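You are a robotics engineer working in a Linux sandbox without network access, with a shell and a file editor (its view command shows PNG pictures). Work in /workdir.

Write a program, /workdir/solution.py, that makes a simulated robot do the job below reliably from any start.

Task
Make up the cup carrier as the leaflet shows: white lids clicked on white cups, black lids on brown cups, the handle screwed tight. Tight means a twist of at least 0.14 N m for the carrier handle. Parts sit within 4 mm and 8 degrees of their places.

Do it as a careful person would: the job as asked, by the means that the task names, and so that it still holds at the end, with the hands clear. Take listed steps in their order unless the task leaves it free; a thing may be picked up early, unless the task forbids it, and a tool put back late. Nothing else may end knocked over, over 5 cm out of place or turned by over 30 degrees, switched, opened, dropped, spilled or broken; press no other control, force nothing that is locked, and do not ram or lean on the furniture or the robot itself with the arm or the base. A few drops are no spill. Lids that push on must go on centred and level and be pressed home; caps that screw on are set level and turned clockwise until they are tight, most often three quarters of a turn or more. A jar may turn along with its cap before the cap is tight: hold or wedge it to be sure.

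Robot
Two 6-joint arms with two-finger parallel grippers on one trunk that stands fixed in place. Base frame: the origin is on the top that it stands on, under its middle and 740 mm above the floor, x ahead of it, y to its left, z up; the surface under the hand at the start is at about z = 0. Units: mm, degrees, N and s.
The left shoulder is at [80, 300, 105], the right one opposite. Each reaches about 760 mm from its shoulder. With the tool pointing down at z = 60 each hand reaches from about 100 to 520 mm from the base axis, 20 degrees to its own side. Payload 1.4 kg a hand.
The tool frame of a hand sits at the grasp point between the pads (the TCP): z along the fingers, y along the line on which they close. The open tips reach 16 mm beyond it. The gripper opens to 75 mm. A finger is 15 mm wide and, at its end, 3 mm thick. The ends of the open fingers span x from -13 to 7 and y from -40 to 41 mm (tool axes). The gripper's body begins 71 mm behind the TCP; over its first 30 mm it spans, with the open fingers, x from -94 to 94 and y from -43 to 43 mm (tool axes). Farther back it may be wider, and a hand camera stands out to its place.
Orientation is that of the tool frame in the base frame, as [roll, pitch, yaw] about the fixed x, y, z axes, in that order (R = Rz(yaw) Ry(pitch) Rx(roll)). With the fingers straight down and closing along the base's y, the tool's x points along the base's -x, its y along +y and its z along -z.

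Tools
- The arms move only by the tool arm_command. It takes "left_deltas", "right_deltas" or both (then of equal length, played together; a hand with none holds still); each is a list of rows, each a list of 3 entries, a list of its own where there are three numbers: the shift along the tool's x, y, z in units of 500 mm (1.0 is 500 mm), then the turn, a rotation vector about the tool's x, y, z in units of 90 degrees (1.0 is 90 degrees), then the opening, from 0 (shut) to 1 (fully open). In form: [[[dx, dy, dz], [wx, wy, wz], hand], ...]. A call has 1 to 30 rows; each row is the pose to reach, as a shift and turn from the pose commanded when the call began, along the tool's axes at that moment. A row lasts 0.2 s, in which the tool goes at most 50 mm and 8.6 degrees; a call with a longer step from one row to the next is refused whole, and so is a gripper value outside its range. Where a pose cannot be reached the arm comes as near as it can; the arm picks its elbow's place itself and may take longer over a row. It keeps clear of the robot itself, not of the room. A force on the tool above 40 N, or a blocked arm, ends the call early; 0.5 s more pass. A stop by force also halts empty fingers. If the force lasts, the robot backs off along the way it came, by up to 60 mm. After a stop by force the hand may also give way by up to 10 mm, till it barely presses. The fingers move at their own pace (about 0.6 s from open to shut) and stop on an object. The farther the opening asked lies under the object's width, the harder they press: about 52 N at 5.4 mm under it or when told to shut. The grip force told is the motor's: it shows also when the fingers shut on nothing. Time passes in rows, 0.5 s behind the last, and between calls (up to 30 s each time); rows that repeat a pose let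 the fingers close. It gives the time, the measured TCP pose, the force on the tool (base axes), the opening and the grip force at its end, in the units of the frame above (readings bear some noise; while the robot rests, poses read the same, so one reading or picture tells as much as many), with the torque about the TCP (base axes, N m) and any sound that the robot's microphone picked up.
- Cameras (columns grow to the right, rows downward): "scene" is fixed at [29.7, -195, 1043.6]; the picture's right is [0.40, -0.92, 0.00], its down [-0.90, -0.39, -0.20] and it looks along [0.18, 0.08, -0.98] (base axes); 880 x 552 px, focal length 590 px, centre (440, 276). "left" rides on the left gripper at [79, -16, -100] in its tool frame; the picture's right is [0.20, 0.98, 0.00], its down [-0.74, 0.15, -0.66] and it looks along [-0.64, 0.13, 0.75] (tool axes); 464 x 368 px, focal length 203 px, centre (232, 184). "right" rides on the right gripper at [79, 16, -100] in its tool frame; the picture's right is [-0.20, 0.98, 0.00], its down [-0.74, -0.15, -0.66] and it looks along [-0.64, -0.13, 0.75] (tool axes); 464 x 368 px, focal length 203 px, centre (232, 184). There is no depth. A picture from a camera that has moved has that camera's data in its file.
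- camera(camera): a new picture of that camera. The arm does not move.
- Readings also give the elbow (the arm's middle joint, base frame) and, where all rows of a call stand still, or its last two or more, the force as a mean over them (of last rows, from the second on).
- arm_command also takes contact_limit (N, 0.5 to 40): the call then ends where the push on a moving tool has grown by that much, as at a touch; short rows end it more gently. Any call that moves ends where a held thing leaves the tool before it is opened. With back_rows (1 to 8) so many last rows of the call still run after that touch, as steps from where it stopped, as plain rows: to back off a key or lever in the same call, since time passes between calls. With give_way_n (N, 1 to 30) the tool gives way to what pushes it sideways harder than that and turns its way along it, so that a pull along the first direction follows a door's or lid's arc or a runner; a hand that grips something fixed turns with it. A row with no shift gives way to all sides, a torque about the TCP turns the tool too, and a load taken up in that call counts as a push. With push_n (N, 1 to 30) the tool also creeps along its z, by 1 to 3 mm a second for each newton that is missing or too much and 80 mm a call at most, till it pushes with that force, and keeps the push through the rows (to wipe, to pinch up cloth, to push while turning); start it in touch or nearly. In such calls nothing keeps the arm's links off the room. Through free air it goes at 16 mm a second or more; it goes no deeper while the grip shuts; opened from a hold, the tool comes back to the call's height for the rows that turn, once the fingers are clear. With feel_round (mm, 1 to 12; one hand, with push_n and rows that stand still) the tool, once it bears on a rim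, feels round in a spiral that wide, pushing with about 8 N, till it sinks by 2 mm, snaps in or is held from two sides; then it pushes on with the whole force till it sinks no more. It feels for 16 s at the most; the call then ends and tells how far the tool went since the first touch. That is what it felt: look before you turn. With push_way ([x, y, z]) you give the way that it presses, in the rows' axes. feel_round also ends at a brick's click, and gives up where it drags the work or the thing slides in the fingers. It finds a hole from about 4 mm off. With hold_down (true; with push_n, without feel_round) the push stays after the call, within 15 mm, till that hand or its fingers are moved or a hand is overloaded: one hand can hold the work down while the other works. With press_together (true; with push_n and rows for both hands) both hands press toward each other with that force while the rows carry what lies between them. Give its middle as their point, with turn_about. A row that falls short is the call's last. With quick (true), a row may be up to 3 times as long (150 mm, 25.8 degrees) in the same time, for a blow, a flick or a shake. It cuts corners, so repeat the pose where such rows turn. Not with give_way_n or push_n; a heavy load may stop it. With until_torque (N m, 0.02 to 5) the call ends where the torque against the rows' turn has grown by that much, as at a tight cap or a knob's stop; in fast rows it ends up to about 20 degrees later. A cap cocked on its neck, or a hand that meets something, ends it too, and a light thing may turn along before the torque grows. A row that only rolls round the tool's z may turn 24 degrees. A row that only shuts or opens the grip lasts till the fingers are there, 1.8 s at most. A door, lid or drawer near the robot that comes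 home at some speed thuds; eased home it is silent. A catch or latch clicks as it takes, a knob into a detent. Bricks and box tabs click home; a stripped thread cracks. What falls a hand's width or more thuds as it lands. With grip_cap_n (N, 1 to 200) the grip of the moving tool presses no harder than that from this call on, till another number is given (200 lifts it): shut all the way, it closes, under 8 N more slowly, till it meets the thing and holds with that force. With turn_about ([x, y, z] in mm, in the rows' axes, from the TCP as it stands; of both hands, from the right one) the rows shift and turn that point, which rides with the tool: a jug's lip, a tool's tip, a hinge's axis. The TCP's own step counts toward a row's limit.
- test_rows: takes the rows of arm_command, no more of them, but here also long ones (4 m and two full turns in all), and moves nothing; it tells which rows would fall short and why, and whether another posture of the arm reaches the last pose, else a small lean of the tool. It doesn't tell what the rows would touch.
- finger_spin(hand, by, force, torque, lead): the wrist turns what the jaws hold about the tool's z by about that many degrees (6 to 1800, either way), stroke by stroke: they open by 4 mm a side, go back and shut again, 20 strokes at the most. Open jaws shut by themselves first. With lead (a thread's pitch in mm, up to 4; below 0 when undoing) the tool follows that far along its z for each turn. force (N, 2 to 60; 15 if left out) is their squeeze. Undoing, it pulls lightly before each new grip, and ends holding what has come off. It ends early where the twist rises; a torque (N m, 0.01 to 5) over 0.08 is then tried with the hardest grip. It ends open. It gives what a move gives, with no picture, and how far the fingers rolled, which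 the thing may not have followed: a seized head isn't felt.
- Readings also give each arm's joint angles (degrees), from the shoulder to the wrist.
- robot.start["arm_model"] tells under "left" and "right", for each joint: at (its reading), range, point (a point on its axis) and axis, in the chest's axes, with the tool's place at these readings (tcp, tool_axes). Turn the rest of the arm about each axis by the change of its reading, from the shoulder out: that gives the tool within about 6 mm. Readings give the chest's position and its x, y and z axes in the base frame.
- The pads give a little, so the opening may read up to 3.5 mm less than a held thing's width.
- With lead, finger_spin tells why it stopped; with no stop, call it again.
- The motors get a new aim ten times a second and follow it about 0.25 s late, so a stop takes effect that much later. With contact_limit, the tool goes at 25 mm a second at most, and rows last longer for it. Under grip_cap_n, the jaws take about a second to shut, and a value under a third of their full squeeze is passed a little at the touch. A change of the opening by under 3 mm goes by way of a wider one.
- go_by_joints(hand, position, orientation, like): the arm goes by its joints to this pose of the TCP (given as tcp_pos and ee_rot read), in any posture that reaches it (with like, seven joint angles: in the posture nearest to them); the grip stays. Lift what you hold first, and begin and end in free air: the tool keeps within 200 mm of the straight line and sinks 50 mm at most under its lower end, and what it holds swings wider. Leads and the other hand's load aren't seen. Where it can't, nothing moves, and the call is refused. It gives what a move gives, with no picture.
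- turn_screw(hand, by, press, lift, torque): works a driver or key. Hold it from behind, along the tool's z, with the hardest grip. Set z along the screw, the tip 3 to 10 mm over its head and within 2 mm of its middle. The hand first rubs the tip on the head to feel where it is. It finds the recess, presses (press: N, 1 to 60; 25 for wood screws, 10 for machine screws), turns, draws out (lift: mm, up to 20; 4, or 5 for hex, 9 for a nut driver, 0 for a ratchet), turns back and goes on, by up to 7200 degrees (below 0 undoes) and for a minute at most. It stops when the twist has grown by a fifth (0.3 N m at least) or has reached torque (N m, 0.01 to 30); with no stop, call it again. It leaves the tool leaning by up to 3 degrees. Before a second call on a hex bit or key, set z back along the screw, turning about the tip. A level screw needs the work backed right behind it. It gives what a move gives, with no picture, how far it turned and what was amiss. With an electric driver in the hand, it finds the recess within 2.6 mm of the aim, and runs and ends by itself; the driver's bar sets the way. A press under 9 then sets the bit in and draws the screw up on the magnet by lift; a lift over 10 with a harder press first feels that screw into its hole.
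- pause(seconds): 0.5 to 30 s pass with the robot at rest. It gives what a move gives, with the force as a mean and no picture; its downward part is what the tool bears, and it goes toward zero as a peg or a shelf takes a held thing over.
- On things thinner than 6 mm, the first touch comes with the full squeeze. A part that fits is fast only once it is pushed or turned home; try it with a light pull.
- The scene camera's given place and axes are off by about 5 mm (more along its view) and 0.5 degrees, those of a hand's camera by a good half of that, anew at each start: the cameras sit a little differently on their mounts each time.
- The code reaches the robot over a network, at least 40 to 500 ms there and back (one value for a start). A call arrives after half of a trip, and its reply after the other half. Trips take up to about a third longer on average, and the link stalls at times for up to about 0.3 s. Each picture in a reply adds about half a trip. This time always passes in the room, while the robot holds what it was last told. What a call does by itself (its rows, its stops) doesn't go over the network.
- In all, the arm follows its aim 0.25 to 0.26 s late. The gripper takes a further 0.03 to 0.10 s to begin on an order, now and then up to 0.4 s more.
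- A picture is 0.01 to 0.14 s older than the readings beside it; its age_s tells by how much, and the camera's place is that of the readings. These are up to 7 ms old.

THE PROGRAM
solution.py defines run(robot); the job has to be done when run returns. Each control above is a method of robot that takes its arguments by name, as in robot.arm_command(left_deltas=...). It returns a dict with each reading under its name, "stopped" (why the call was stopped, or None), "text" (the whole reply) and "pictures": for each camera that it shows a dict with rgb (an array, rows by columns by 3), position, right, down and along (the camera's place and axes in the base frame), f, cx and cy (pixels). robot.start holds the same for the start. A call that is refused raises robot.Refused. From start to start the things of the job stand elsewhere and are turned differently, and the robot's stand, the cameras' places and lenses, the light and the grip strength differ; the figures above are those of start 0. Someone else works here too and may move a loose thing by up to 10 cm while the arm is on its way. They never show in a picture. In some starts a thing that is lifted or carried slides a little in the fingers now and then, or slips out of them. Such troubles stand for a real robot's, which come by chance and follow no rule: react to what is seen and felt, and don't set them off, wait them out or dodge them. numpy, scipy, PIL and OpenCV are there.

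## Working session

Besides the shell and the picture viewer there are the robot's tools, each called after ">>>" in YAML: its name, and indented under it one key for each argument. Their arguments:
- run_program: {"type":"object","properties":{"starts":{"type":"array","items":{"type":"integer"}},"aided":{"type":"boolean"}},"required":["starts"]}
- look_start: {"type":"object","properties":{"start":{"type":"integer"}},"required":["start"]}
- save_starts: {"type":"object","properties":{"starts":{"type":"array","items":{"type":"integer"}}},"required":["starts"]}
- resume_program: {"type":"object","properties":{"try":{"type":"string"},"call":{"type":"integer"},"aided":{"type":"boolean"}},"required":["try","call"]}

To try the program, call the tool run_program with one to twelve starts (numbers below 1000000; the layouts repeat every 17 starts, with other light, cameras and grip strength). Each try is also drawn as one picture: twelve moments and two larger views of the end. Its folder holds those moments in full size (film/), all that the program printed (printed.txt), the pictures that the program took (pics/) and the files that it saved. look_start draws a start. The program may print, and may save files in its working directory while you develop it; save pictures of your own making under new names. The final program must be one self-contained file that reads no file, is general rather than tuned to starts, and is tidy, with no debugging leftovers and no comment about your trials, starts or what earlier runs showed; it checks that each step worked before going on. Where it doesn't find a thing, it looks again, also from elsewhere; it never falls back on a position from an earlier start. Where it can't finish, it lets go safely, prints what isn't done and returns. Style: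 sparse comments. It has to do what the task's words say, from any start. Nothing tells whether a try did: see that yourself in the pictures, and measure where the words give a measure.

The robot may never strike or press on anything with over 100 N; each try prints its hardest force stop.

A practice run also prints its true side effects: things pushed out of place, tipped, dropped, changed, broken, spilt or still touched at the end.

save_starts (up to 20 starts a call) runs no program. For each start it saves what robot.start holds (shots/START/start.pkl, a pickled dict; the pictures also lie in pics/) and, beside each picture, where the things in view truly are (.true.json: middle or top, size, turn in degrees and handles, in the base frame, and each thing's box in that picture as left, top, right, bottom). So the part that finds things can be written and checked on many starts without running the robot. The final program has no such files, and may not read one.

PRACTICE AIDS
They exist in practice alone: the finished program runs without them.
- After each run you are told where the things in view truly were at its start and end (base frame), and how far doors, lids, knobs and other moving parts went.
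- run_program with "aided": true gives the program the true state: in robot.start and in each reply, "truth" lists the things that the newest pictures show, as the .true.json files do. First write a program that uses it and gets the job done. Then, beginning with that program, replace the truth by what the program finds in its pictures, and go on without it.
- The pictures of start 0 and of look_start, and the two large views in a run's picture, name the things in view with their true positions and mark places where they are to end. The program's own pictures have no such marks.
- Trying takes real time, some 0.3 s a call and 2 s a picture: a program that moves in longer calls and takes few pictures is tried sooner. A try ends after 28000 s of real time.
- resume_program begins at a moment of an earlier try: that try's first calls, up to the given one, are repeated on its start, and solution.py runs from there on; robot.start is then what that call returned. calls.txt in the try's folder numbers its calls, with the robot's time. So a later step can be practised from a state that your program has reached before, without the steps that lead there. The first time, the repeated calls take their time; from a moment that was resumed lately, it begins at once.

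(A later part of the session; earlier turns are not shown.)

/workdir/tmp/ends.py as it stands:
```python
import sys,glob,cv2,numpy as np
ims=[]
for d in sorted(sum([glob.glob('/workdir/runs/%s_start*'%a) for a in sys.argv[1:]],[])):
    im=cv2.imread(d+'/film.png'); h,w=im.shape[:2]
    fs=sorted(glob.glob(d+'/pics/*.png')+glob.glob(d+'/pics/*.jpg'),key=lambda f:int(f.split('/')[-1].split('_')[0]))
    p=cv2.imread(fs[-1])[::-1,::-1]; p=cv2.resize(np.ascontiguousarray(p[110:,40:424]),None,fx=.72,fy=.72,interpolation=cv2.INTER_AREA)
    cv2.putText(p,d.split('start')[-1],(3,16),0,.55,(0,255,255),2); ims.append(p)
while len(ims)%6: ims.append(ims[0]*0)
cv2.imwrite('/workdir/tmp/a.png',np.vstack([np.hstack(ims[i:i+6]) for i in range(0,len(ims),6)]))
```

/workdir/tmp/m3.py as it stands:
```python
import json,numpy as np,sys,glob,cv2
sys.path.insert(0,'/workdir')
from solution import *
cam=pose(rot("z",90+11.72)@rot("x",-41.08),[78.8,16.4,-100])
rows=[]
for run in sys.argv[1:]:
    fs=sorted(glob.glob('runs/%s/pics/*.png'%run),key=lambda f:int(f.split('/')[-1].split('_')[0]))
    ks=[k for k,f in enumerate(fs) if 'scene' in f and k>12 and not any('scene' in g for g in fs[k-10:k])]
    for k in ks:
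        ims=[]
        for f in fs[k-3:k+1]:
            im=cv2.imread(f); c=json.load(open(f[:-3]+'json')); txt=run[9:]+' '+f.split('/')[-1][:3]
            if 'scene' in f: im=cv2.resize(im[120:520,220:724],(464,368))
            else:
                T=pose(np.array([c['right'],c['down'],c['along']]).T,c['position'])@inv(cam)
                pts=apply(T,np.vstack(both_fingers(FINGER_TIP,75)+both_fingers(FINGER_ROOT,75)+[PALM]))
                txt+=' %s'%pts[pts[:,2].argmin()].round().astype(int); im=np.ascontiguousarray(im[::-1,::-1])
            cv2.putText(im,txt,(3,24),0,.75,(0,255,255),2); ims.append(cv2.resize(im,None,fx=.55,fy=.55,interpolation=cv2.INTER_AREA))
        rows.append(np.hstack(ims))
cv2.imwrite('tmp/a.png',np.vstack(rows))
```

View /workdir/tmp/a.png

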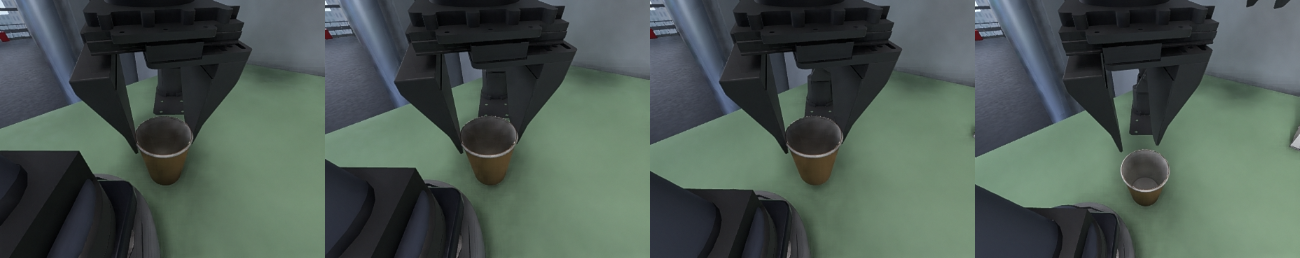

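>>> run_program:
  starts: [5101,5102,5103,5104,5105,5106,5107,5109,5110,5111,5113,5115]

```text
start 5101: the program ran to its end; ended at 927 s after 559 calls; force stops 0; side effects: none; picture: runs/040_start5101/film.png
truly, at the start (base frame, mm): cup carrier middle [320.0, -214.0, 24.0], turned -44.0 degrees; tasting cup middle [208.0, -118.0, 29.0], turned 101.0 degrees; tasting cup middle [132.0, 70.0, 29.0], turned -86.0 degrees; tasting cup middle [292.0, -34.0, 29.0], turned -131.0 degrees; tasting cup middle [206.0, 16.0, 29.0], turned 20.0 degrees; sip lid middle [491.0, -235.0, 9.0], turned 138.0 degrees; sip lid middle [260.0, -377.0, 9.0], turned -177.0 degrees; sip lid middle [477.0, -427.0, 9.0], turned 94.0 degrees; sip lid middle [643.0, -290.0, 9.0], turned -108.0 degrees; carrier handle middle [579.0, -452.0, 55.0], turned 54.0 degrees; peg block middle [556.0, -504.0, 13.0], turned -66.0 degrees; leaflet middle [464.0, 41.0, 133.0], turned -45.0 degrees
truly, at the end (base frame, mm): cup carrier middle [319.0, -213.0, 24.0], turned -48.0 degrees; tasting cup middle [262.0, -211.0, 35.0], turned 4.0 degrees; tasting cup middle [322.0, -155.0, 35.0], turned 156.0 degrees; tasting cup middle [378.0, -216.0, 35.0], turned -152.0 degrees; tasting cup middle [317.0, -271.0, 35.0], turned -45.0 degrees; sip lid middle [378.0, -216.0, 67.0], turned 102.0 degrees; sip lid middle [322.0, -155.0, 67.0], turned -140.0 degrees; sip lid middle [262.0, -211.0, 67.0], turned 113.0 degrees; sip lid middle [317.0, -271.0, 67.0], turned -118.0 degrees; carrier handle middle [319.0, -213.0, 94.0], turned 116.0 degrees; leaflet middle [464.0, 41.0, 133.0], turned -45.0 degrees; peg block middle [556.0, -504.0, 13.0], turned -66.0 degrees
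Looking again: a lid is not where it was
The carrier is made up.

start 5102: the program ran to its end; ended at 909 s after 558 calls; force stops 0; side effects: none; picture: runs/040_start5102/film.png
truly, at the start (base frame, mm): cup carrier middle [251.0, -155.0, 24.0], turned -116.0 degrees; tasting cup middle [81.0, -80.0, 29.0], turned -150.0 degrees; tasting cup middle [353.0, 46.0, 29.0], turned 31.0 degrees; tasting cup middle [50.0, 104.0, 29.0], turned 134.0 degrees; tasting cup middle [144.0, -23.0, 29.0], turned -28.0 degrees; sip lid middle [519.0, -158.0, 9.0], turned 4.0 degrees; sip lid middle [287.0, -347.0, 9.0], turned -49.0 degrees; sip lid middle [450.0, -444.0, 9.0], turned -123.0 degrees; sip lid middle [669.0, -137.0, 9.0], turned 114.0 degrees; carrier handle middle [477.0, -205.0, 55.0], turned -116.0 degrees; peg block middle [583.0, -392.0, 13.0], turned -45.0 degrees; leaflet middle [513.0, 111.0, 133.0], turned -42.0 degrees
truly, at the end (base frame, mm): cup carrier middle [251.0, -154.0, 24.0], turned -118.0 degrees; tasting cup middle [268.0, -209.0, 35.0], turned 93.0 degrees; tasting cup middle [307.0, -136.0, 35.0], turned -6.0 degrees; tasting cup middle [233.0, -99.0, 35.0], turned 62.0 degrees; sip lid middle [268.0, -209.0, 67.0], turned 11.0 degrees; sip lid middle [307.0, -136.0, 67.0], turned 0.0 degrees; sip lid middle [233.0, -99.0, 67.0], turned -1.0 degrees; sip lid middle [197.0, -171.0, 67.0], turned 98.0 degrees; carrier handle middle [251.0, -154.0, 94.0], turned -115.0 degrees; leaflet middle [513.0, 111.0, 133.0], turned -42.0 degrees; peg block middle [583.0, -392.0, 13.0], turned -45.0 degrees
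The carrier is made up.

start 5103: the program ran to its end; ended at 1047 s after 642 calls; force stops 0; side effects: none; picture: runs/040_start5103/film.png
truly, at the start (base frame, mm): cup carrier middle [472.0, -232.0, 24.0], turned -39.0 degrees; tasting cup middle [376.0, -112.0, 29.0], turned -37.0 degrees; tasting cup middle [274.0, -96.0, 29.0], turned 94.0 degrees; tasting cup middle [281.0, 49.0, 29.0], turned 6.0 degrees; tasting cup middle [125.0, -26.0, 29.0], turned 159.0 degrees; sip lid middle [249.0, -429.0, 9.0], turned 146.0 degrees; sip lid middle [680.0, -574.0, 9.0], turned -43.0 degrees; sip lid middle [599.0, -370.0, 9.0], turned 100.0 degrees; sip lid middle [266.0, -285.0, 9.0], turned 107.0 degrees; carrier handle middle [641.0, -339.0, 55.0], turned -145.0 degrees; leaflet middle [562.0, 16.0, 133.0], turned -43.0 degrees
truly, at the end (base frame, mm): cup carrier middle [478.0, -236.0, 24.0], turned -41.0 degrees; tasting cup middle [535.0, -231.0, 35.0], turned -35.0 degrees; tasting cup middle [472.0, -178.0, 35.0], turned 44.0 degrees; tasting cup middle [420.0, -241.0, 35.0], turned -42.0 degrees; tasting cup middle [483.0, -294.0, 35.0], turned 93.0 degrees; sip lid middle [420.0, -241.0, 67.0], turned -141.0 degrees; sip lid middle [483.0, -294.0, 67.0], turned -22.0 degrees; sip lid middle [535.0, -231.0, 67.0], turned 67.0 degrees; sip lid middle [472.0, -178.0, 67.0], turned 122.0 degrees; carrier handle middle [478.0, -236.0, 94.0], turned -152.0 degrees; leaflet middle [562.0, 16.0, 133.0], turned -43.0 degrees
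Looking again: a lid is not where it was
The carrier is made up.

start 5104: the program ran to its end; ended at 902 s after 537 calls; force stops 0; side effects: none; picture: runs/040_start5104/film.png
truly, at the start (base frame, mm): cup carrier middle [340.0, -162.0, 24.0], turned -144.0 degrees; tasting cup middle [228.0, -320.0, 29.0], turned 11.0 degrees; tasting cup middle [294.0, 67.0, 29.0], turned -9.0 degrees; tasting cup middle [210.0, 117.0, 29.0], turned 95.0 degrees; tasting cup middle [133.0, -99.0, 29.0], turned -81.0 degrees; sip lid middle [473.0, -248.0, 9.0], turned -162.0 degrees; sip lid middle [754.0, -467.0, 9.0], turned -129.0 degrees; sip lid middle [525.0, -396.0, 9.0], turned 168.0 degrees; sip lid middle [281.0, -396.0, 9.0], turned 154.0 degrees; carrier handle middle [696.0, -303.0, 55.0], turned -58.0 degrees; peg block middle [662.0, -327.0, 13.0], turned -37.0 degrees; leaflet middle [523.0, 57.0, 133.0], turned -45.0 degrees
truly, at the end (base frame, mm): cup carrier middle [350.0, -161.0, 24.0], turned -151.0 degrees; tasting cup middle [367.0, -105.0, 35.0], turned 87.0 degrees; tasting cup middle [295.0, -144.0, 35.0], turned 10.0 degrees; tasting cup middle [333.0, -217.0, 35.0], turned 14.0 degrees; tasting cup middle [407.0, -176.0, 35.0], turned -152.0 degrees; sip lid middle [333.0, -217.0, 67.0], turned -170.0 degrees; sip lid middle [295.0, -144.0, 67.0], turned -133.0 degrees; sip lid middle [367.0, -105.0, 67.0], turned -113.0 degrees; sip lid middle [407.0, -176.0, 67.0], turned 168.0 degrees; carrier handle middle [350.0, -161.0, 94.0], turned -48.0 degrees; leaflet middle [523.0, 57.0, 133.0], turned -45.0 degrees
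The carrier is made up.

start 5105: the program ran to its end; ended at 1023 s after 565 calls; force stops 0; side effects: none; picture: runs/040_start5105/film.png
truly, at the start (base frame, mm): cup carrier middle [299.0, -285.0, 24.0], turned 55.0 degrees; tasting cup middle [313.0, -71.0, 29.0], turned 162.0 degrees; tasting cup middle [305.0, 171.0, 29.0], turned -104.0 degrees; tasting cup middle [456.0, -182.0, 29.0], turned -97.0 degrees; tasting cup middle [225.0, -123.0, 29.0], turned 24.0 degrees; sip lid middle [603.0, -264.0, 9.0], turned -73.0 degrees; sip lid middle [421.0, -421.0, 9.0], turned -158.0 degrees; sip lid middle [528.0, -368.0, 9.0], turned -43.0 degrees; sip lid middle [638.0, -534.0, 9.0], turned -18.0 degrees; carrier handle middle [603.0, -328.0, 55.0], turned -32.0 degrees; peg block middle [619.0, -428.0, 13.0], turned -45.0 degrees; leaflet middle [599.0, 9.0, 133.0], turned -38.0 degrees
truly, at the end (base frame, mm): cup carrier middle [304.0, -286.0, 24.0], turned 53.0 degrees; tasting cup middle [295.0, -227.0, 35.0], turned 111.0 degrees; tasting cup middle [248.0, -294.0, 35.0], turned 150.0 degrees; tasting cup middle [312.0, -342.0, 35.0], turned -138.0 degrees; tasting cup middle [362.0, -278.0, 35.0], turned -46.0 degrees; sip lid middle [312.0, -342.0, 67.0], turned -24.0 degrees; sip lid middle [362.0, -278.0, 67.0], turned -155.0 degrees; sip lid middle [295.0, -227.0, 67.0], turned -57.0 degrees; sip lid middle [248.0, -294.0, 67.0], turned -29.0 degrees; carrier handle middle [304.0, -286.0, 94.0], turned 13.0 degrees; peg block middle [619.0, -428.0, 13.0], turned -45.0 degrees
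The carrier is made up.

start 5106: the program ran to its end; ended at 960 s after 571 calls; force stops 0; side effects: none; picture: runs/040_start5106/film.png
truly, at the start (base frame, mm): cup carrier middle [283.0, -290.0, 24.0], turned 79.0 degrees; tasting cup middle [351.0, -100.0, 29.0], turned -27.0 degrees; tasting cup middle [235.0, -12.0, 29.0], turned -173.0 degrees; tasting cup middle [221.0, -126.0, 29.0], turned -40.0 degrees; tasting cup middle [127.0, 35.0, 29.0], turned 170.0 degrees; sip lid middle [436.0, -155.0, 9.0], turned 172.0 degrees; sip lid middle [491.0, -243.0, 9.0], turned 62.0 degrees; sip lid middle [548.0, -501.0, 9.0], turned 44.0 degrees; sip lid middle [443.0, -416.0, 9.0], turned 141.0 degrees; carrier handle middle [579.0, -567.0, 9.0], turned -9.0 degrees; peg block middle [619.0, -428.0, 13.0], turned -45.0 degrees; leaflet middle [539.0, 70.0, 133.0], turned -51.0 degrees
truly, at the end (base frame, mm): cup carrier middle [286.0, -289.0, 24.0], turned 78.0 degrees; tasting cup middle [317.0, -339.0, 35.0], turned -58.0 degrees; tasting cup middle [335.0, -258.0, 35.0], turned 173.0 degrees; tasting cup middle [254.0, -241.0, 35.0], turned -130.0 degrees; tasting cup middle [238.0, -320.0, 35.0], turned 52.0 degrees; sip lid middle [254.0, -241.0, 67.0], turned -165.0 degrees; sip lid middle [238.0, -320.0, 67.0], turned 35.0 degrees; sip lid middle [317.0, -339.0, 67.0], turned 73.0 degrees; sip lid middle [335.0, -258.0, 67.0], turned 154.0 degrees; carrier handle middle [286.0, -289.0, 94.0], turned 120.0 degrees; leaflet middle [539.0, 70.0, 133.0], turned -51.0 degrees; peg block middle [619.0, -428.0, 13.0], turned -45.0 degrees
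The carrier is made up.

start 5107: the program ran to its end; ended at 1122 s after 914 calls; force stops 0; side effects: none; picture: runs/040_start5107/film.png
truly, at the start (base frame, mm): cup carrier middle [383.0, 150.0, 24.0], turned 86.0 degrees; tasting cup middle [152.0, 169.0, 29.0], turned 31.0 degrees; tasting cup middle [530.0, 250.0, 29.0], turned -40.0 degrees; tasting cup middle [695.0, 264.0, 29.0], turned -98.0 degrees; tasting cup middle [373.0, 399.0, 29.0], turned 163.0 degrees; sip lid middle [31.0, 136.0, 9.0], turned 133.0 degrees; sip lid middle [243.0, 34.0, 9.0], turned -170.0 degrees; sip lid middle [53.0, -130.0, 9.0], turned -177.0 degrees; sip lid middle [232.0, -104.0, 9.0], turned -54.0 degrees; carrier handle middle [142.0, -20.0, 55.0], turned 24.0 degrees; leaflet middle [535.0, -65.0, 133.0], turned -132.0 degrees; peg block middle [113.0, -50.0, 13.0], turned -119.0 degrees
truly, at the end (base frame, mm): cup carrier middle [384.0, 150.0, 24.0], turned 85.0 degrees; tasting cup middle [349.0, 194.0, 35.0], turned 30.0 degrees; tasting cup middle [340.0, 112.0, 35.0], turned -74.0 degrees; tasting cup middle [421.0, 105.0, 35.0], turned -35.0 degrees; tasting cup middle [430.0, 186.0, 35.0], turned 102.0 degrees; sip lid middle [421.0, 105.0, 67.0], turned 152.0 degrees; sip lid middle [340.0, 112.0, 67.0], turned 163.0 degrees; sip lid middle [349.0, 194.0, 67.0], turned 161.0 degrees; sip lid middle [430.0, 186.0, 67.0], turned -1.0 degrees; carrier handle middle [384.0, 150.0, 94.0], turned 74.0 degrees; peg block middle [113.0, -50.0, 13.0], turned -119.0 degrees; leaflet middle [535.0, -65.0, 133.0], turned -132.0 degrees
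Looking again: the left arm stopped: out of reach
The carrier is made up.

start 5109: the program ran to its end; ended at 906 s after 559 calls; force stops 0; side effects: none; picture: runs/040_start5109/film.png
truly, at the start (base frame, mm): cup carrier middle [299.0, -174.0, 24.0], turned -152.0 degrees; tasting cup middle [158.0, -93.0, 29.0], turned 104.0 degrees; tasting cup middle [306.0, 36.0, 29.0], turned 19.0 degrees; tasting cup middle [203.0, 131.0, 29.0], turned -80.0 degrees; tasting cup middle [148.0, 23.0, 29.0], turned 115.0 degrees; sip lid middle [481.0, -131.0, 9.0], turned -28.0 degrees; sip lid middle [558.0, -223.0, 9.0], turned 128.0 degrees; sip lid middle [396.0, -9.0, 9.0], turned -122.0 degrees; sip lid middle [413.0, -482.0, 9.0], turned -28.0 degrees; carrier handle middle [487.0, -274.0, 55.0], turned -54.0 degrees; peg block middle [548.0, -357.0, 13.0], turned -45.0 degrees; leaflet middle [527.0, 72.0, 133.0], turned -45.0 degrees
truly, at the end (base frame, mm): cup carrier middle [302.0, -173.0, 24.0], turned -155.0 degrees; tasting cup middle [323.0, -118.0, 35.0], turned 33.0 degrees; tasting cup middle [249.0, -153.0, 35.0], turned 37.0 degrees; tasting cup middle [282.0, -229.0, 35.0], turned -132.0 degrees; tasting cup middle [358.0, -193.0, 35.0], turned 19.0 degrees; sip lid middle [323.0, -118.0, 67.0], turned 52.0 degrees; sip lid middle [249.0, -153.0, 67.0], turned -171.0 degrees; sip lid middle [282.0, -229.0, 67.0], turned -137.0 degrees; sip lid middle [358.0, -193.0, 67.0], turned -17.0 degrees; carrier handle middle [302.0, -173.0, 94.0], turned -48.0 degrees; peg block middle [548.0, -357.0, 13.0], turned -45.0 degrees; leaflet middle [527.0, 72.0, 133.0], turned -45.0 degrees
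Looking again: a lid is not where it was
The carrier is made up.

start 5110: the program ran to its end; ended at 1071 s after 603 calls; force stops 0; side effects: none; picture: runs/040_start5110/film.png
truly, at the start (base frame, mm): cup carrier middle [252.0, -192.0, 24.0], turned 152.0 degrees; tasting cup middle [312.0, -39.0, 29.0], turned 132.0 degrees; tasting cup middle [231.0, 27.0, 29.0], turned 135.0 degrees; tasting cup middle [403.0, 132.0, 29.0], turned 95.0 degrees; tasting cup middle [163.0, 95.0, 29.0], turned 49.0 degrees; sip lid middle [603.0, -301.0, 9.0], turned 65.0 degrees; sip lid middle [608.0, -550.0, 9.0], turned -12.0 degrees; sip lid middle [518.0, -375.0, 9.0], turned 143.0 degrees; sip lid middle [429.0, -243.0, 9.0], turned 40.0 degrees; carrier handle middle [484.0, -288.0, 55.0], turned 65.0 degrees; peg block middle [619.0, -428.0, 13.0], turned -45.0 degrees; leaflet middle [658.0, -55.0, 133.0], turned -44.0 degrees
truly, at the end (base frame, mm): cup carrier middle [254.0, -190.0, 24.0], turned 150.0 degrees; tasting cup middle [269.0, -247.0, 35.0], turned 94.0 degrees; tasting cup middle [311.0, -174.0, 35.0], turned 99.0 degrees; tasting cup middle [237.0, -135.0, 35.0], turned -31.0 degrees; sip lid middle [311.0, -174.0, 67.0], turned 123.0 degrees; sip lid middle [237.0, -135.0, 67.0], turned 38.0 degrees; sip lid middle [198.0, -205.0, 67.0], turned 170.0 degrees; sip lid middle [269.0, -247.0, 67.0], turned -35.0 degrees; carrier handle middle [254.0, -190.0, 94.0], turned 134.0 degrees; peg block middle [619.0, -428.0, 13.0], turned -45.0 degrees
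Looking again: the right arm stopped: stopped in row 9 (right hand): the held thing left the tool; the commanded pose is now the measured one
The carrier is made up.

start 5111: the program ran to its end; ended at 1059 s after 614 calls; force stops 0; side effects: none; picture: runs/040_start5111/film.png
truly, at the start (base frame, mm): cup carrier middle [323.0, -219.0, 24.0], turned -44.0 degrees; tasting cup middle [148.0, -188.0, 29.0], turned -177.0 degrees; tasting cup middle [428.0, -123.0, 29.0], turned 133.0 degrees; tasting cup middle [183.0, -80.0, 29.0], turned -40.0 degrees; tasting cup middle [266.0, 72.0, 29.0], turned 61.0 degrees; sip lid middle [551.0, -251.0, 9.0], turned 55.0 degrees; sip lid middle [420.0, -345.0, 9.0], turned -7.0 degrees; sip lid middle [428.0, -464.0, 9.0], turned -175.0 degrees; sip lid middle [489.0, -313.0, 9.0], turned -47.0 degrees; carrier handle middle [412.0, -356.0, 22.0], turned 9.0 degrees; peg block middle [583.0, -463.0, 13.0], turned -45.0 degrees; leaflet middle [586.0, -36.0, 133.0], turned -52.0 degrees
truly, at the end (base frame, mm): cup carrier middle [327.0, -217.0, 24.0], turned -48.0 degrees; tasting cup middle [385.0, -219.0, 35.0], turned -163.0 degrees; tasting cup middle [324.0, -274.0, 35.0], turned 97.0 degrees; tasting cup middle [270.0, -214.0, 35.0], turned -84.0 degrees; tasting cup middle [330.0, -158.0, 35.0], turned 6.0 degrees; sip lid middle [385.0, -219.0, 67.0], turned 37.0 degrees; sip lid middle [324.0, -274.0, 67.0], turned -22.0 degrees; sip lid middle [270.0, -214.0, 67.0], turned -116.0 degrees; sip lid middle [330.0, -158.0, 67.0], turned -62.0 degrees; carrier handle middle [327.0, -217.0, 94.0], turned -63.0 degrees; peg block middle [583.0, -463.0, 13.0], turned -45.0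 degrees; leaflet middle [586.0, -36.0, 133.0], turned -52.0 degrees
Looking again: a handle is not where it was
The carrier is made up.

start 5113: the program ran to its end; ended at 930 s after 560 calls; force stops 0; side effects: none; picture: runs/040_start5113/film.png
truly, at the start (base frame, mm): cup carrier middle [308.0, -259.0, 24.0], turned -18.0 degrees; tasting cup middle [164.0, -94.0, 29.0], turned -164.0 degrees; tasting cup middle [222.0, 5.0, 29.0], turned -48.0 degrees; tasting cup middle [270.0, 107.0, 29.0], turned 70.0 degrees; tasting cup middle [151.0, 94.0, 29.0], turned 136.0 degrees; sip lid middle [452.0, -102.0, 9.0], turned -17.0 degrees; sip lid middle [529.0, -165.0, 9.0], turned -12.0 degrees; sip lid middle [588.0, -296.0, 9.0], turned 158.0 degrees; sip lid middle [534.0, -455.0, 9.0], turned -127.0 degrees; carrier handle middle [695.0, -419.0, 55.0], turned -55.0 degrees; leaflet middle [533.0, 94.0, 133.0], turned -52.0 degrees; peg block middle [619.0, -428.0, 13.0], turned -45.0 degrees
truly, at the end (base frame, mm): cup carrier middle [311.0, -261.0, 24.0], turned -20.0 degrees; tasting cup middle [258.0, -284.0, 35.0], turned 107.0 degrees; tasting cup middle [336.0, -315.0, 35.0], turned -80.0 degrees; tasting cup middle [363.0, -236.0, 35.0], turned 5.0 degrees; tasting cup middle [286.0, -208.0, 35.0], turned 60.0 degrees; sip lid middle [258.0, -284.0, 67.0], turned -8.0 degrees; sip lid middle [336.0, -315.0, 67.0], turned 2.0 degrees; sip lid middle [363.0, -236.0, 67.0], turned 179.0 degrees; sip lid middle [286.0, -208.0, 67.0], turned -98.0 degrees; carrier handle middle [311.0, -261.0, 94.0], turned 32.0 degrees; leaflet middle [533.0, 94.0, 133.0], turned -52.0 degrees; peg block middle [619.0, -428.0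, 13.0], turned -45.0 degrees
Looking again: the right arm stopped: stopped in row 9 (right hand): the held thing left the tool; the commanded pose is now the measured one
The carrier is made up.

start 5115: the program ran to its end; ended at 989 s after 598 calls; force stops 0; side effects: none; picture: runs/040_start5115/film.png
truly, at the start (base frame, mm): cup carrier middle [435.0, -201.0, 24.0], turned -140.0 degrees; tasting cup middle [274.0, -249.0, 29.0], turned 138.0 degrees; tasting cup middle [303.0, -106.0, 29.0], turned -12.0 degrees; tasting cup middle [261.0, 45.0, 29.0], turned 115.0 degrees; tasting cup middle [154.0, -171.0, 29.0], turned 9.0 degrees; sip lid middle [576.0, -288.0, 9.0], turned 128.0 degrees; sip lid middle [314.0, -344.0, 9.0], turned -133.0 degrees; sip lid middle [533.0, -476.0, 9.0], turned 34.0 degrees; sip lid middle [659.0, -330.0, 9.0], turned 143.0 degrees; carrier handle middle [452.0, -433.0, 55.0], turned 3.0 degrees; leaflet middle [532.0, 82.0, 133.0], turned -46.0 degrees
truly, at the end (base frame, mm): cup carrier middle [435.0, -195.0, 24.0], turned -144.0 degrees; tasting cup middle [427.0, -252.0, 35.0], turned 133.0 degrees; tasting cup middle [493.0, -204.0, 35.0], turned -59.0 degrees; tasting cup middle [445.0, -138.0, 35.0], turned 83.0 degrees; tasting cup middle [378.0, -187.0, 35.0], turned 63.0 degrees; sip lid middle [445.0, -138.0, 67.0], turned 109.0 degrees; sip lid middle [493.0, -204.0, 67.0], turned -102.0 degrees; sip lid middle [427.0, -252.0, 67.0], turned 96.0 degrees; sip lid middle [378.0, -187.0, 67.0], turned 143.0 degrees; carrier handle middle [435.0, -195.0, 94.0], turned 27.0 degrees; leaflet middle [532.0, 82.0, 133.0], turned -46.0 degrees; peg block middle [619.0, -428.0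, 13.0], turned -45.0 degrees
The carrier is made up.
```

```bash
cd /workdir && cmp solution.py runs/040_start5115/solution.py && python3 tmp/ends.py 040 && cp tmp/a.png tmp/b.png && python3 tmp/m3.py 040_start5101 040_start5103 040_start5107 040_start5109 040_start5110 040_start5111 040_start5113
```

```text
(no output)
```

View /workdir/tmp/b.png

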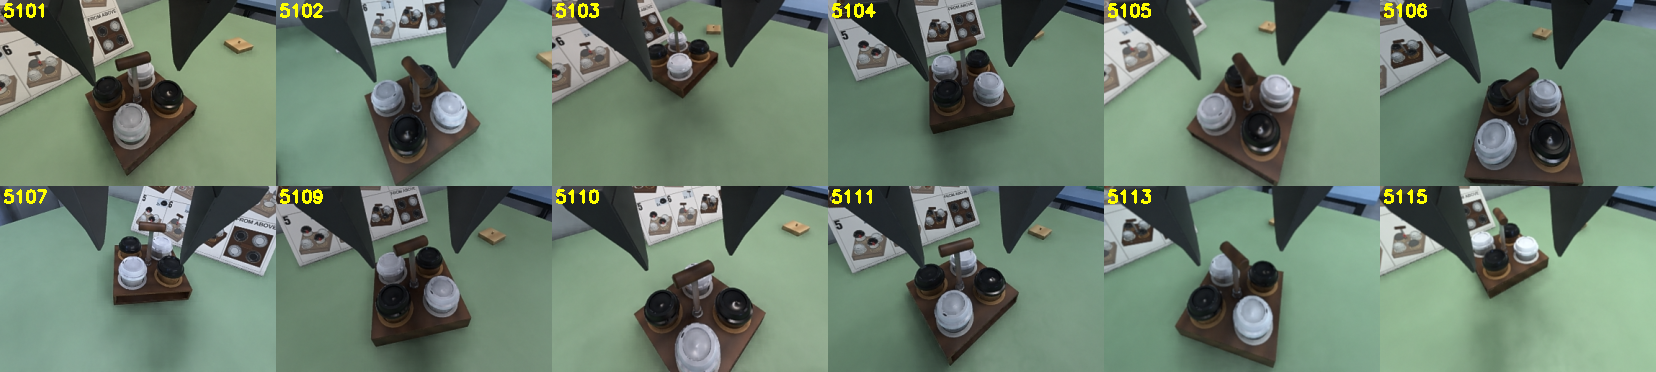

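View /workdir/tmp/a.png

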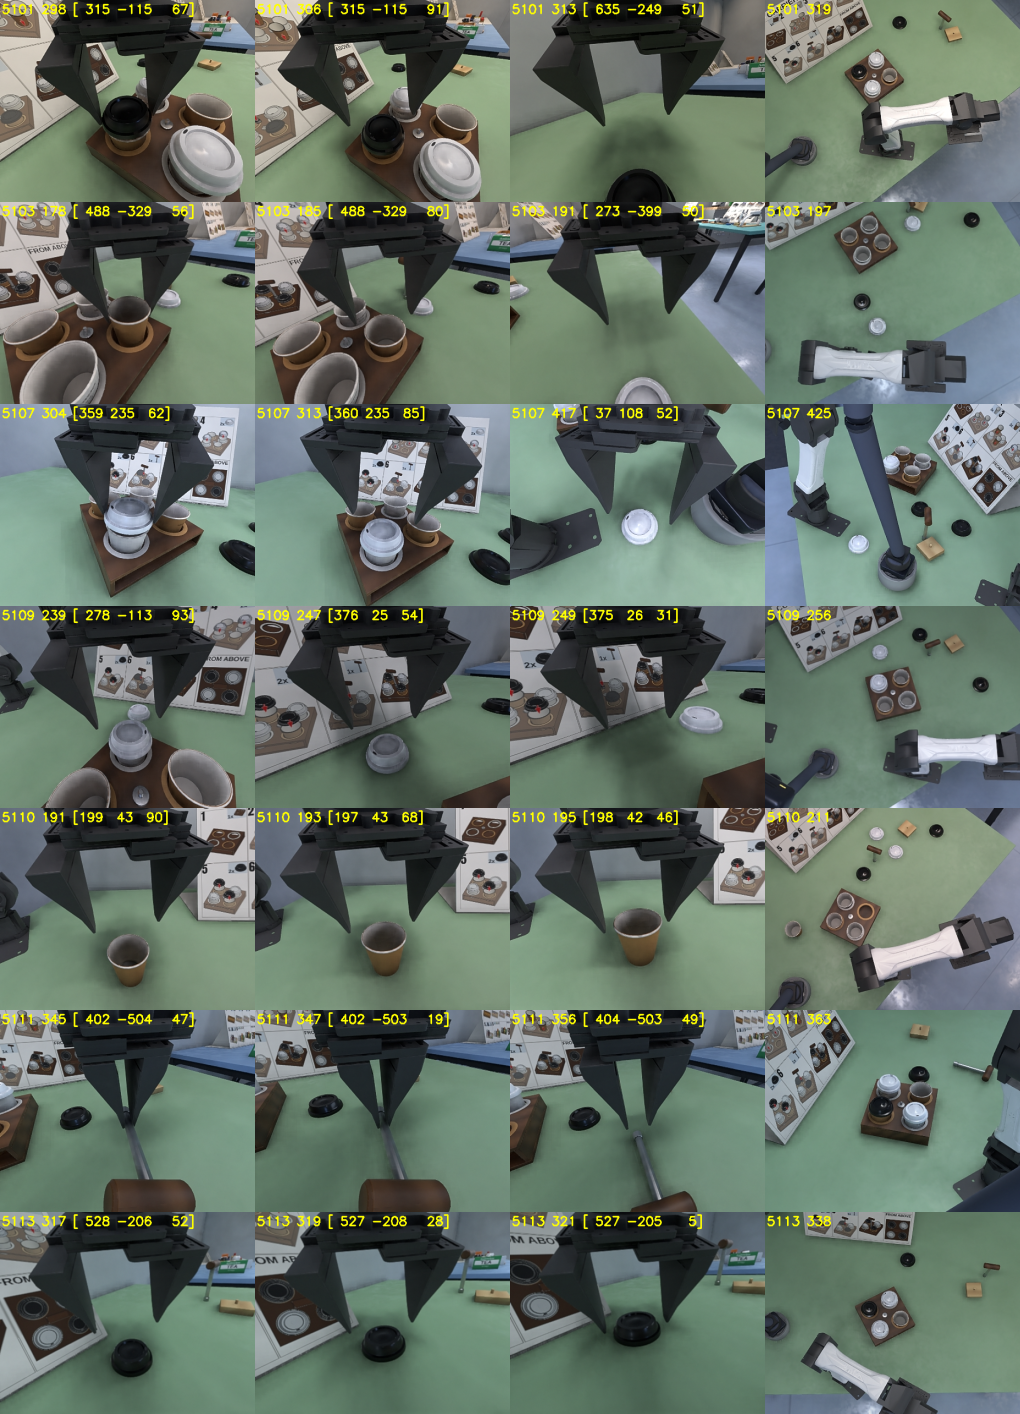

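```bash
cd /workdir && tail -32 runs/040_start5106/calls.txt | tr '\n' ';'; cat > solution.py <<'E'
import numpy as np
def run(robot):
    r = robot.start
    print(r['t'], r['right_tcp_pos'], r['right_ee_rot'], r['right_opening'], r['right_force'], r['right_torque'])
    print('held', np.mean([robot.pause(seconds=0.5)['right_torque'][2] for _ in range(8)]).round(3))
    robot.arm_command(right_deltas=[[[0, 0, 0], [0, 0, 0], 1]] * 6)
    print('open', np.mean([robot.pause(seconds=0.5)['right_torque'][2] for _ in range(8)]).round(3))
E
```

```text
540 917.6 s arm_command;541 920.1 s arm_command;542 922.5 s arm_command;543 925.0 s arm_command;544 927.4 s arm_command;545 929.9 s arm_command;546 930.7 s arm_command;547 931.6 s arm_command;548 932.4 s arm_command;549 934.1 s arm_command;550 934.9 s arm_command;551 935.8 s arm_command;552 936.6 s arm_command;553 938.3 s arm_command;554 939.1 s arm_command;555 940.0 s arm_command;556 940.8 s arm_command;557 942.5 s arm_command;558 943.4 s arm_command;559 944.2 s arm_command;560 945.0 s arm_command;561 946.7 s arm_command;562 947.6 s arm_command;563 948.4 s arm_command;564 949.2 s arm_command;565 950.7 s arm_command;566 952.0 s arm_command;567 954.0 s arm_command;568 954.1 s camera;569 957.5 s arm_command;570 957.7 s camera;571 959.7 s arm_command;
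```

>>> resume_program:
  try: "040_start5106"
  call: 564

```text
start 5106: the program ran to its end; ended at 970 s after 17 calls; force stops 0; side effects: none; picture: runs/041_start5106/film.png
truly, at the start (base frame, mm): cup carrier middle [283.0, -290.0, 24.0], turned 79.0 degrees; tasting cup middle [351.0, -100.0, 29.0], turned -27.0 degrees; tasting cup middle [235.0, -12.0, 29.0], turned -173.0 degrees; tasting cup middle [221.0, -126.0, 29.0], turned -40.0 degrees; tasting cup middle [127.0, 35.0, 29.0], turned 170.0 degrees; sip lid middle [436.0, -155.0, 9.0], turned 172.0 degrees; sip lid middle [491.0, -243.0, 9.0], turned 62.0 degrees; sip lid middle [548.0, -501.0, 9.0], turned 44.0 degrees; sip lid middle [443.0, -416.0, 9.0], turned 141.0 degrees; carrier handle middle [579.0, -567.0, 9.0], turned -9.0 degrees; peg block middle [619.0, -428.0, 13.0], turned -45.0 degrees; leaflet middle [539.0, 70.0, 133.0], turned -51.0 degrees
truly, at the end (base frame, mm): cup carrier middle [286.0, -290.0, 24.0], turned 77.0 degrees; tasting cup middle [317.0, -339.0, 35.0], turned -59.0 degrees; tasting cup middle [335.0, -259.0, 35.0], turned 173.0 degrees; tasting cup middle [254.0, -241.0, 35.0], turned -131.0 degrees; sip lid middle [254.0, -241.0, 67.0], turned -165.0 degrees; sip lid middle [238.0, -320.0, 67.0], turned 35.0 degrees; sip lid middle [317.0, -339.0, 67.0], turned 73.0 degrees; sip lid middle [335.0, -259.0, 67.0], turned 154.0 degrees; carrier handle middle [286.0, -290.0, 94.0], turned 120.0 degrees; peg block middle [619.0, -428.0, 13.0], turned -45.0 degrees; leaflet middle [539.0, 70.0, 133.0], turned -51.0 degrees
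949.2 [286.0, -290.8, 141.0] [-179.9, 9.9, -146.9] 54.9 [-0.6, 0.5, 13.5] [-0.04, -0.09, 0.25]
held 0.241
open 0.009
```

```bash
cd /workdir && cp old/final_037.py solution.py && cmp solution.py runs/040_start5115/solution.py && cmp solution.py runs/036_start1003/solution.py && echo "final file in place" && tail -6 solution.py && cat runs/0{36,37,40}_start*/printed.txt | cut -c1-48 | sed 's/row.*//' | sort | uniq -c && grep -l "left the tool" runs/0{36,37,40}_start*/printed.txt | wc -l && grep -l "not where" runs/0{36,37,40}_start*/printed.txt | wc -l
```

```text
final file in place

def run(robot):
    job = Job(robot)
    job.do()
    job.withdraw()
    print("Not done: " + ", ".join(job.left_over()) if job.left_over() else "The carrier is made up.")
      3 Looking again: a carrier is not where it was
      4 Looking again: a cup is not where it was
      1 Looking again: a handle is not where it was
      4 Looking again: a lid is not where it was
      1 Looking again: the left arm stopped: out of reac
      6 Looking again: the right arm stopped: stopped in
     36 The carrier is made up.
5
12
```

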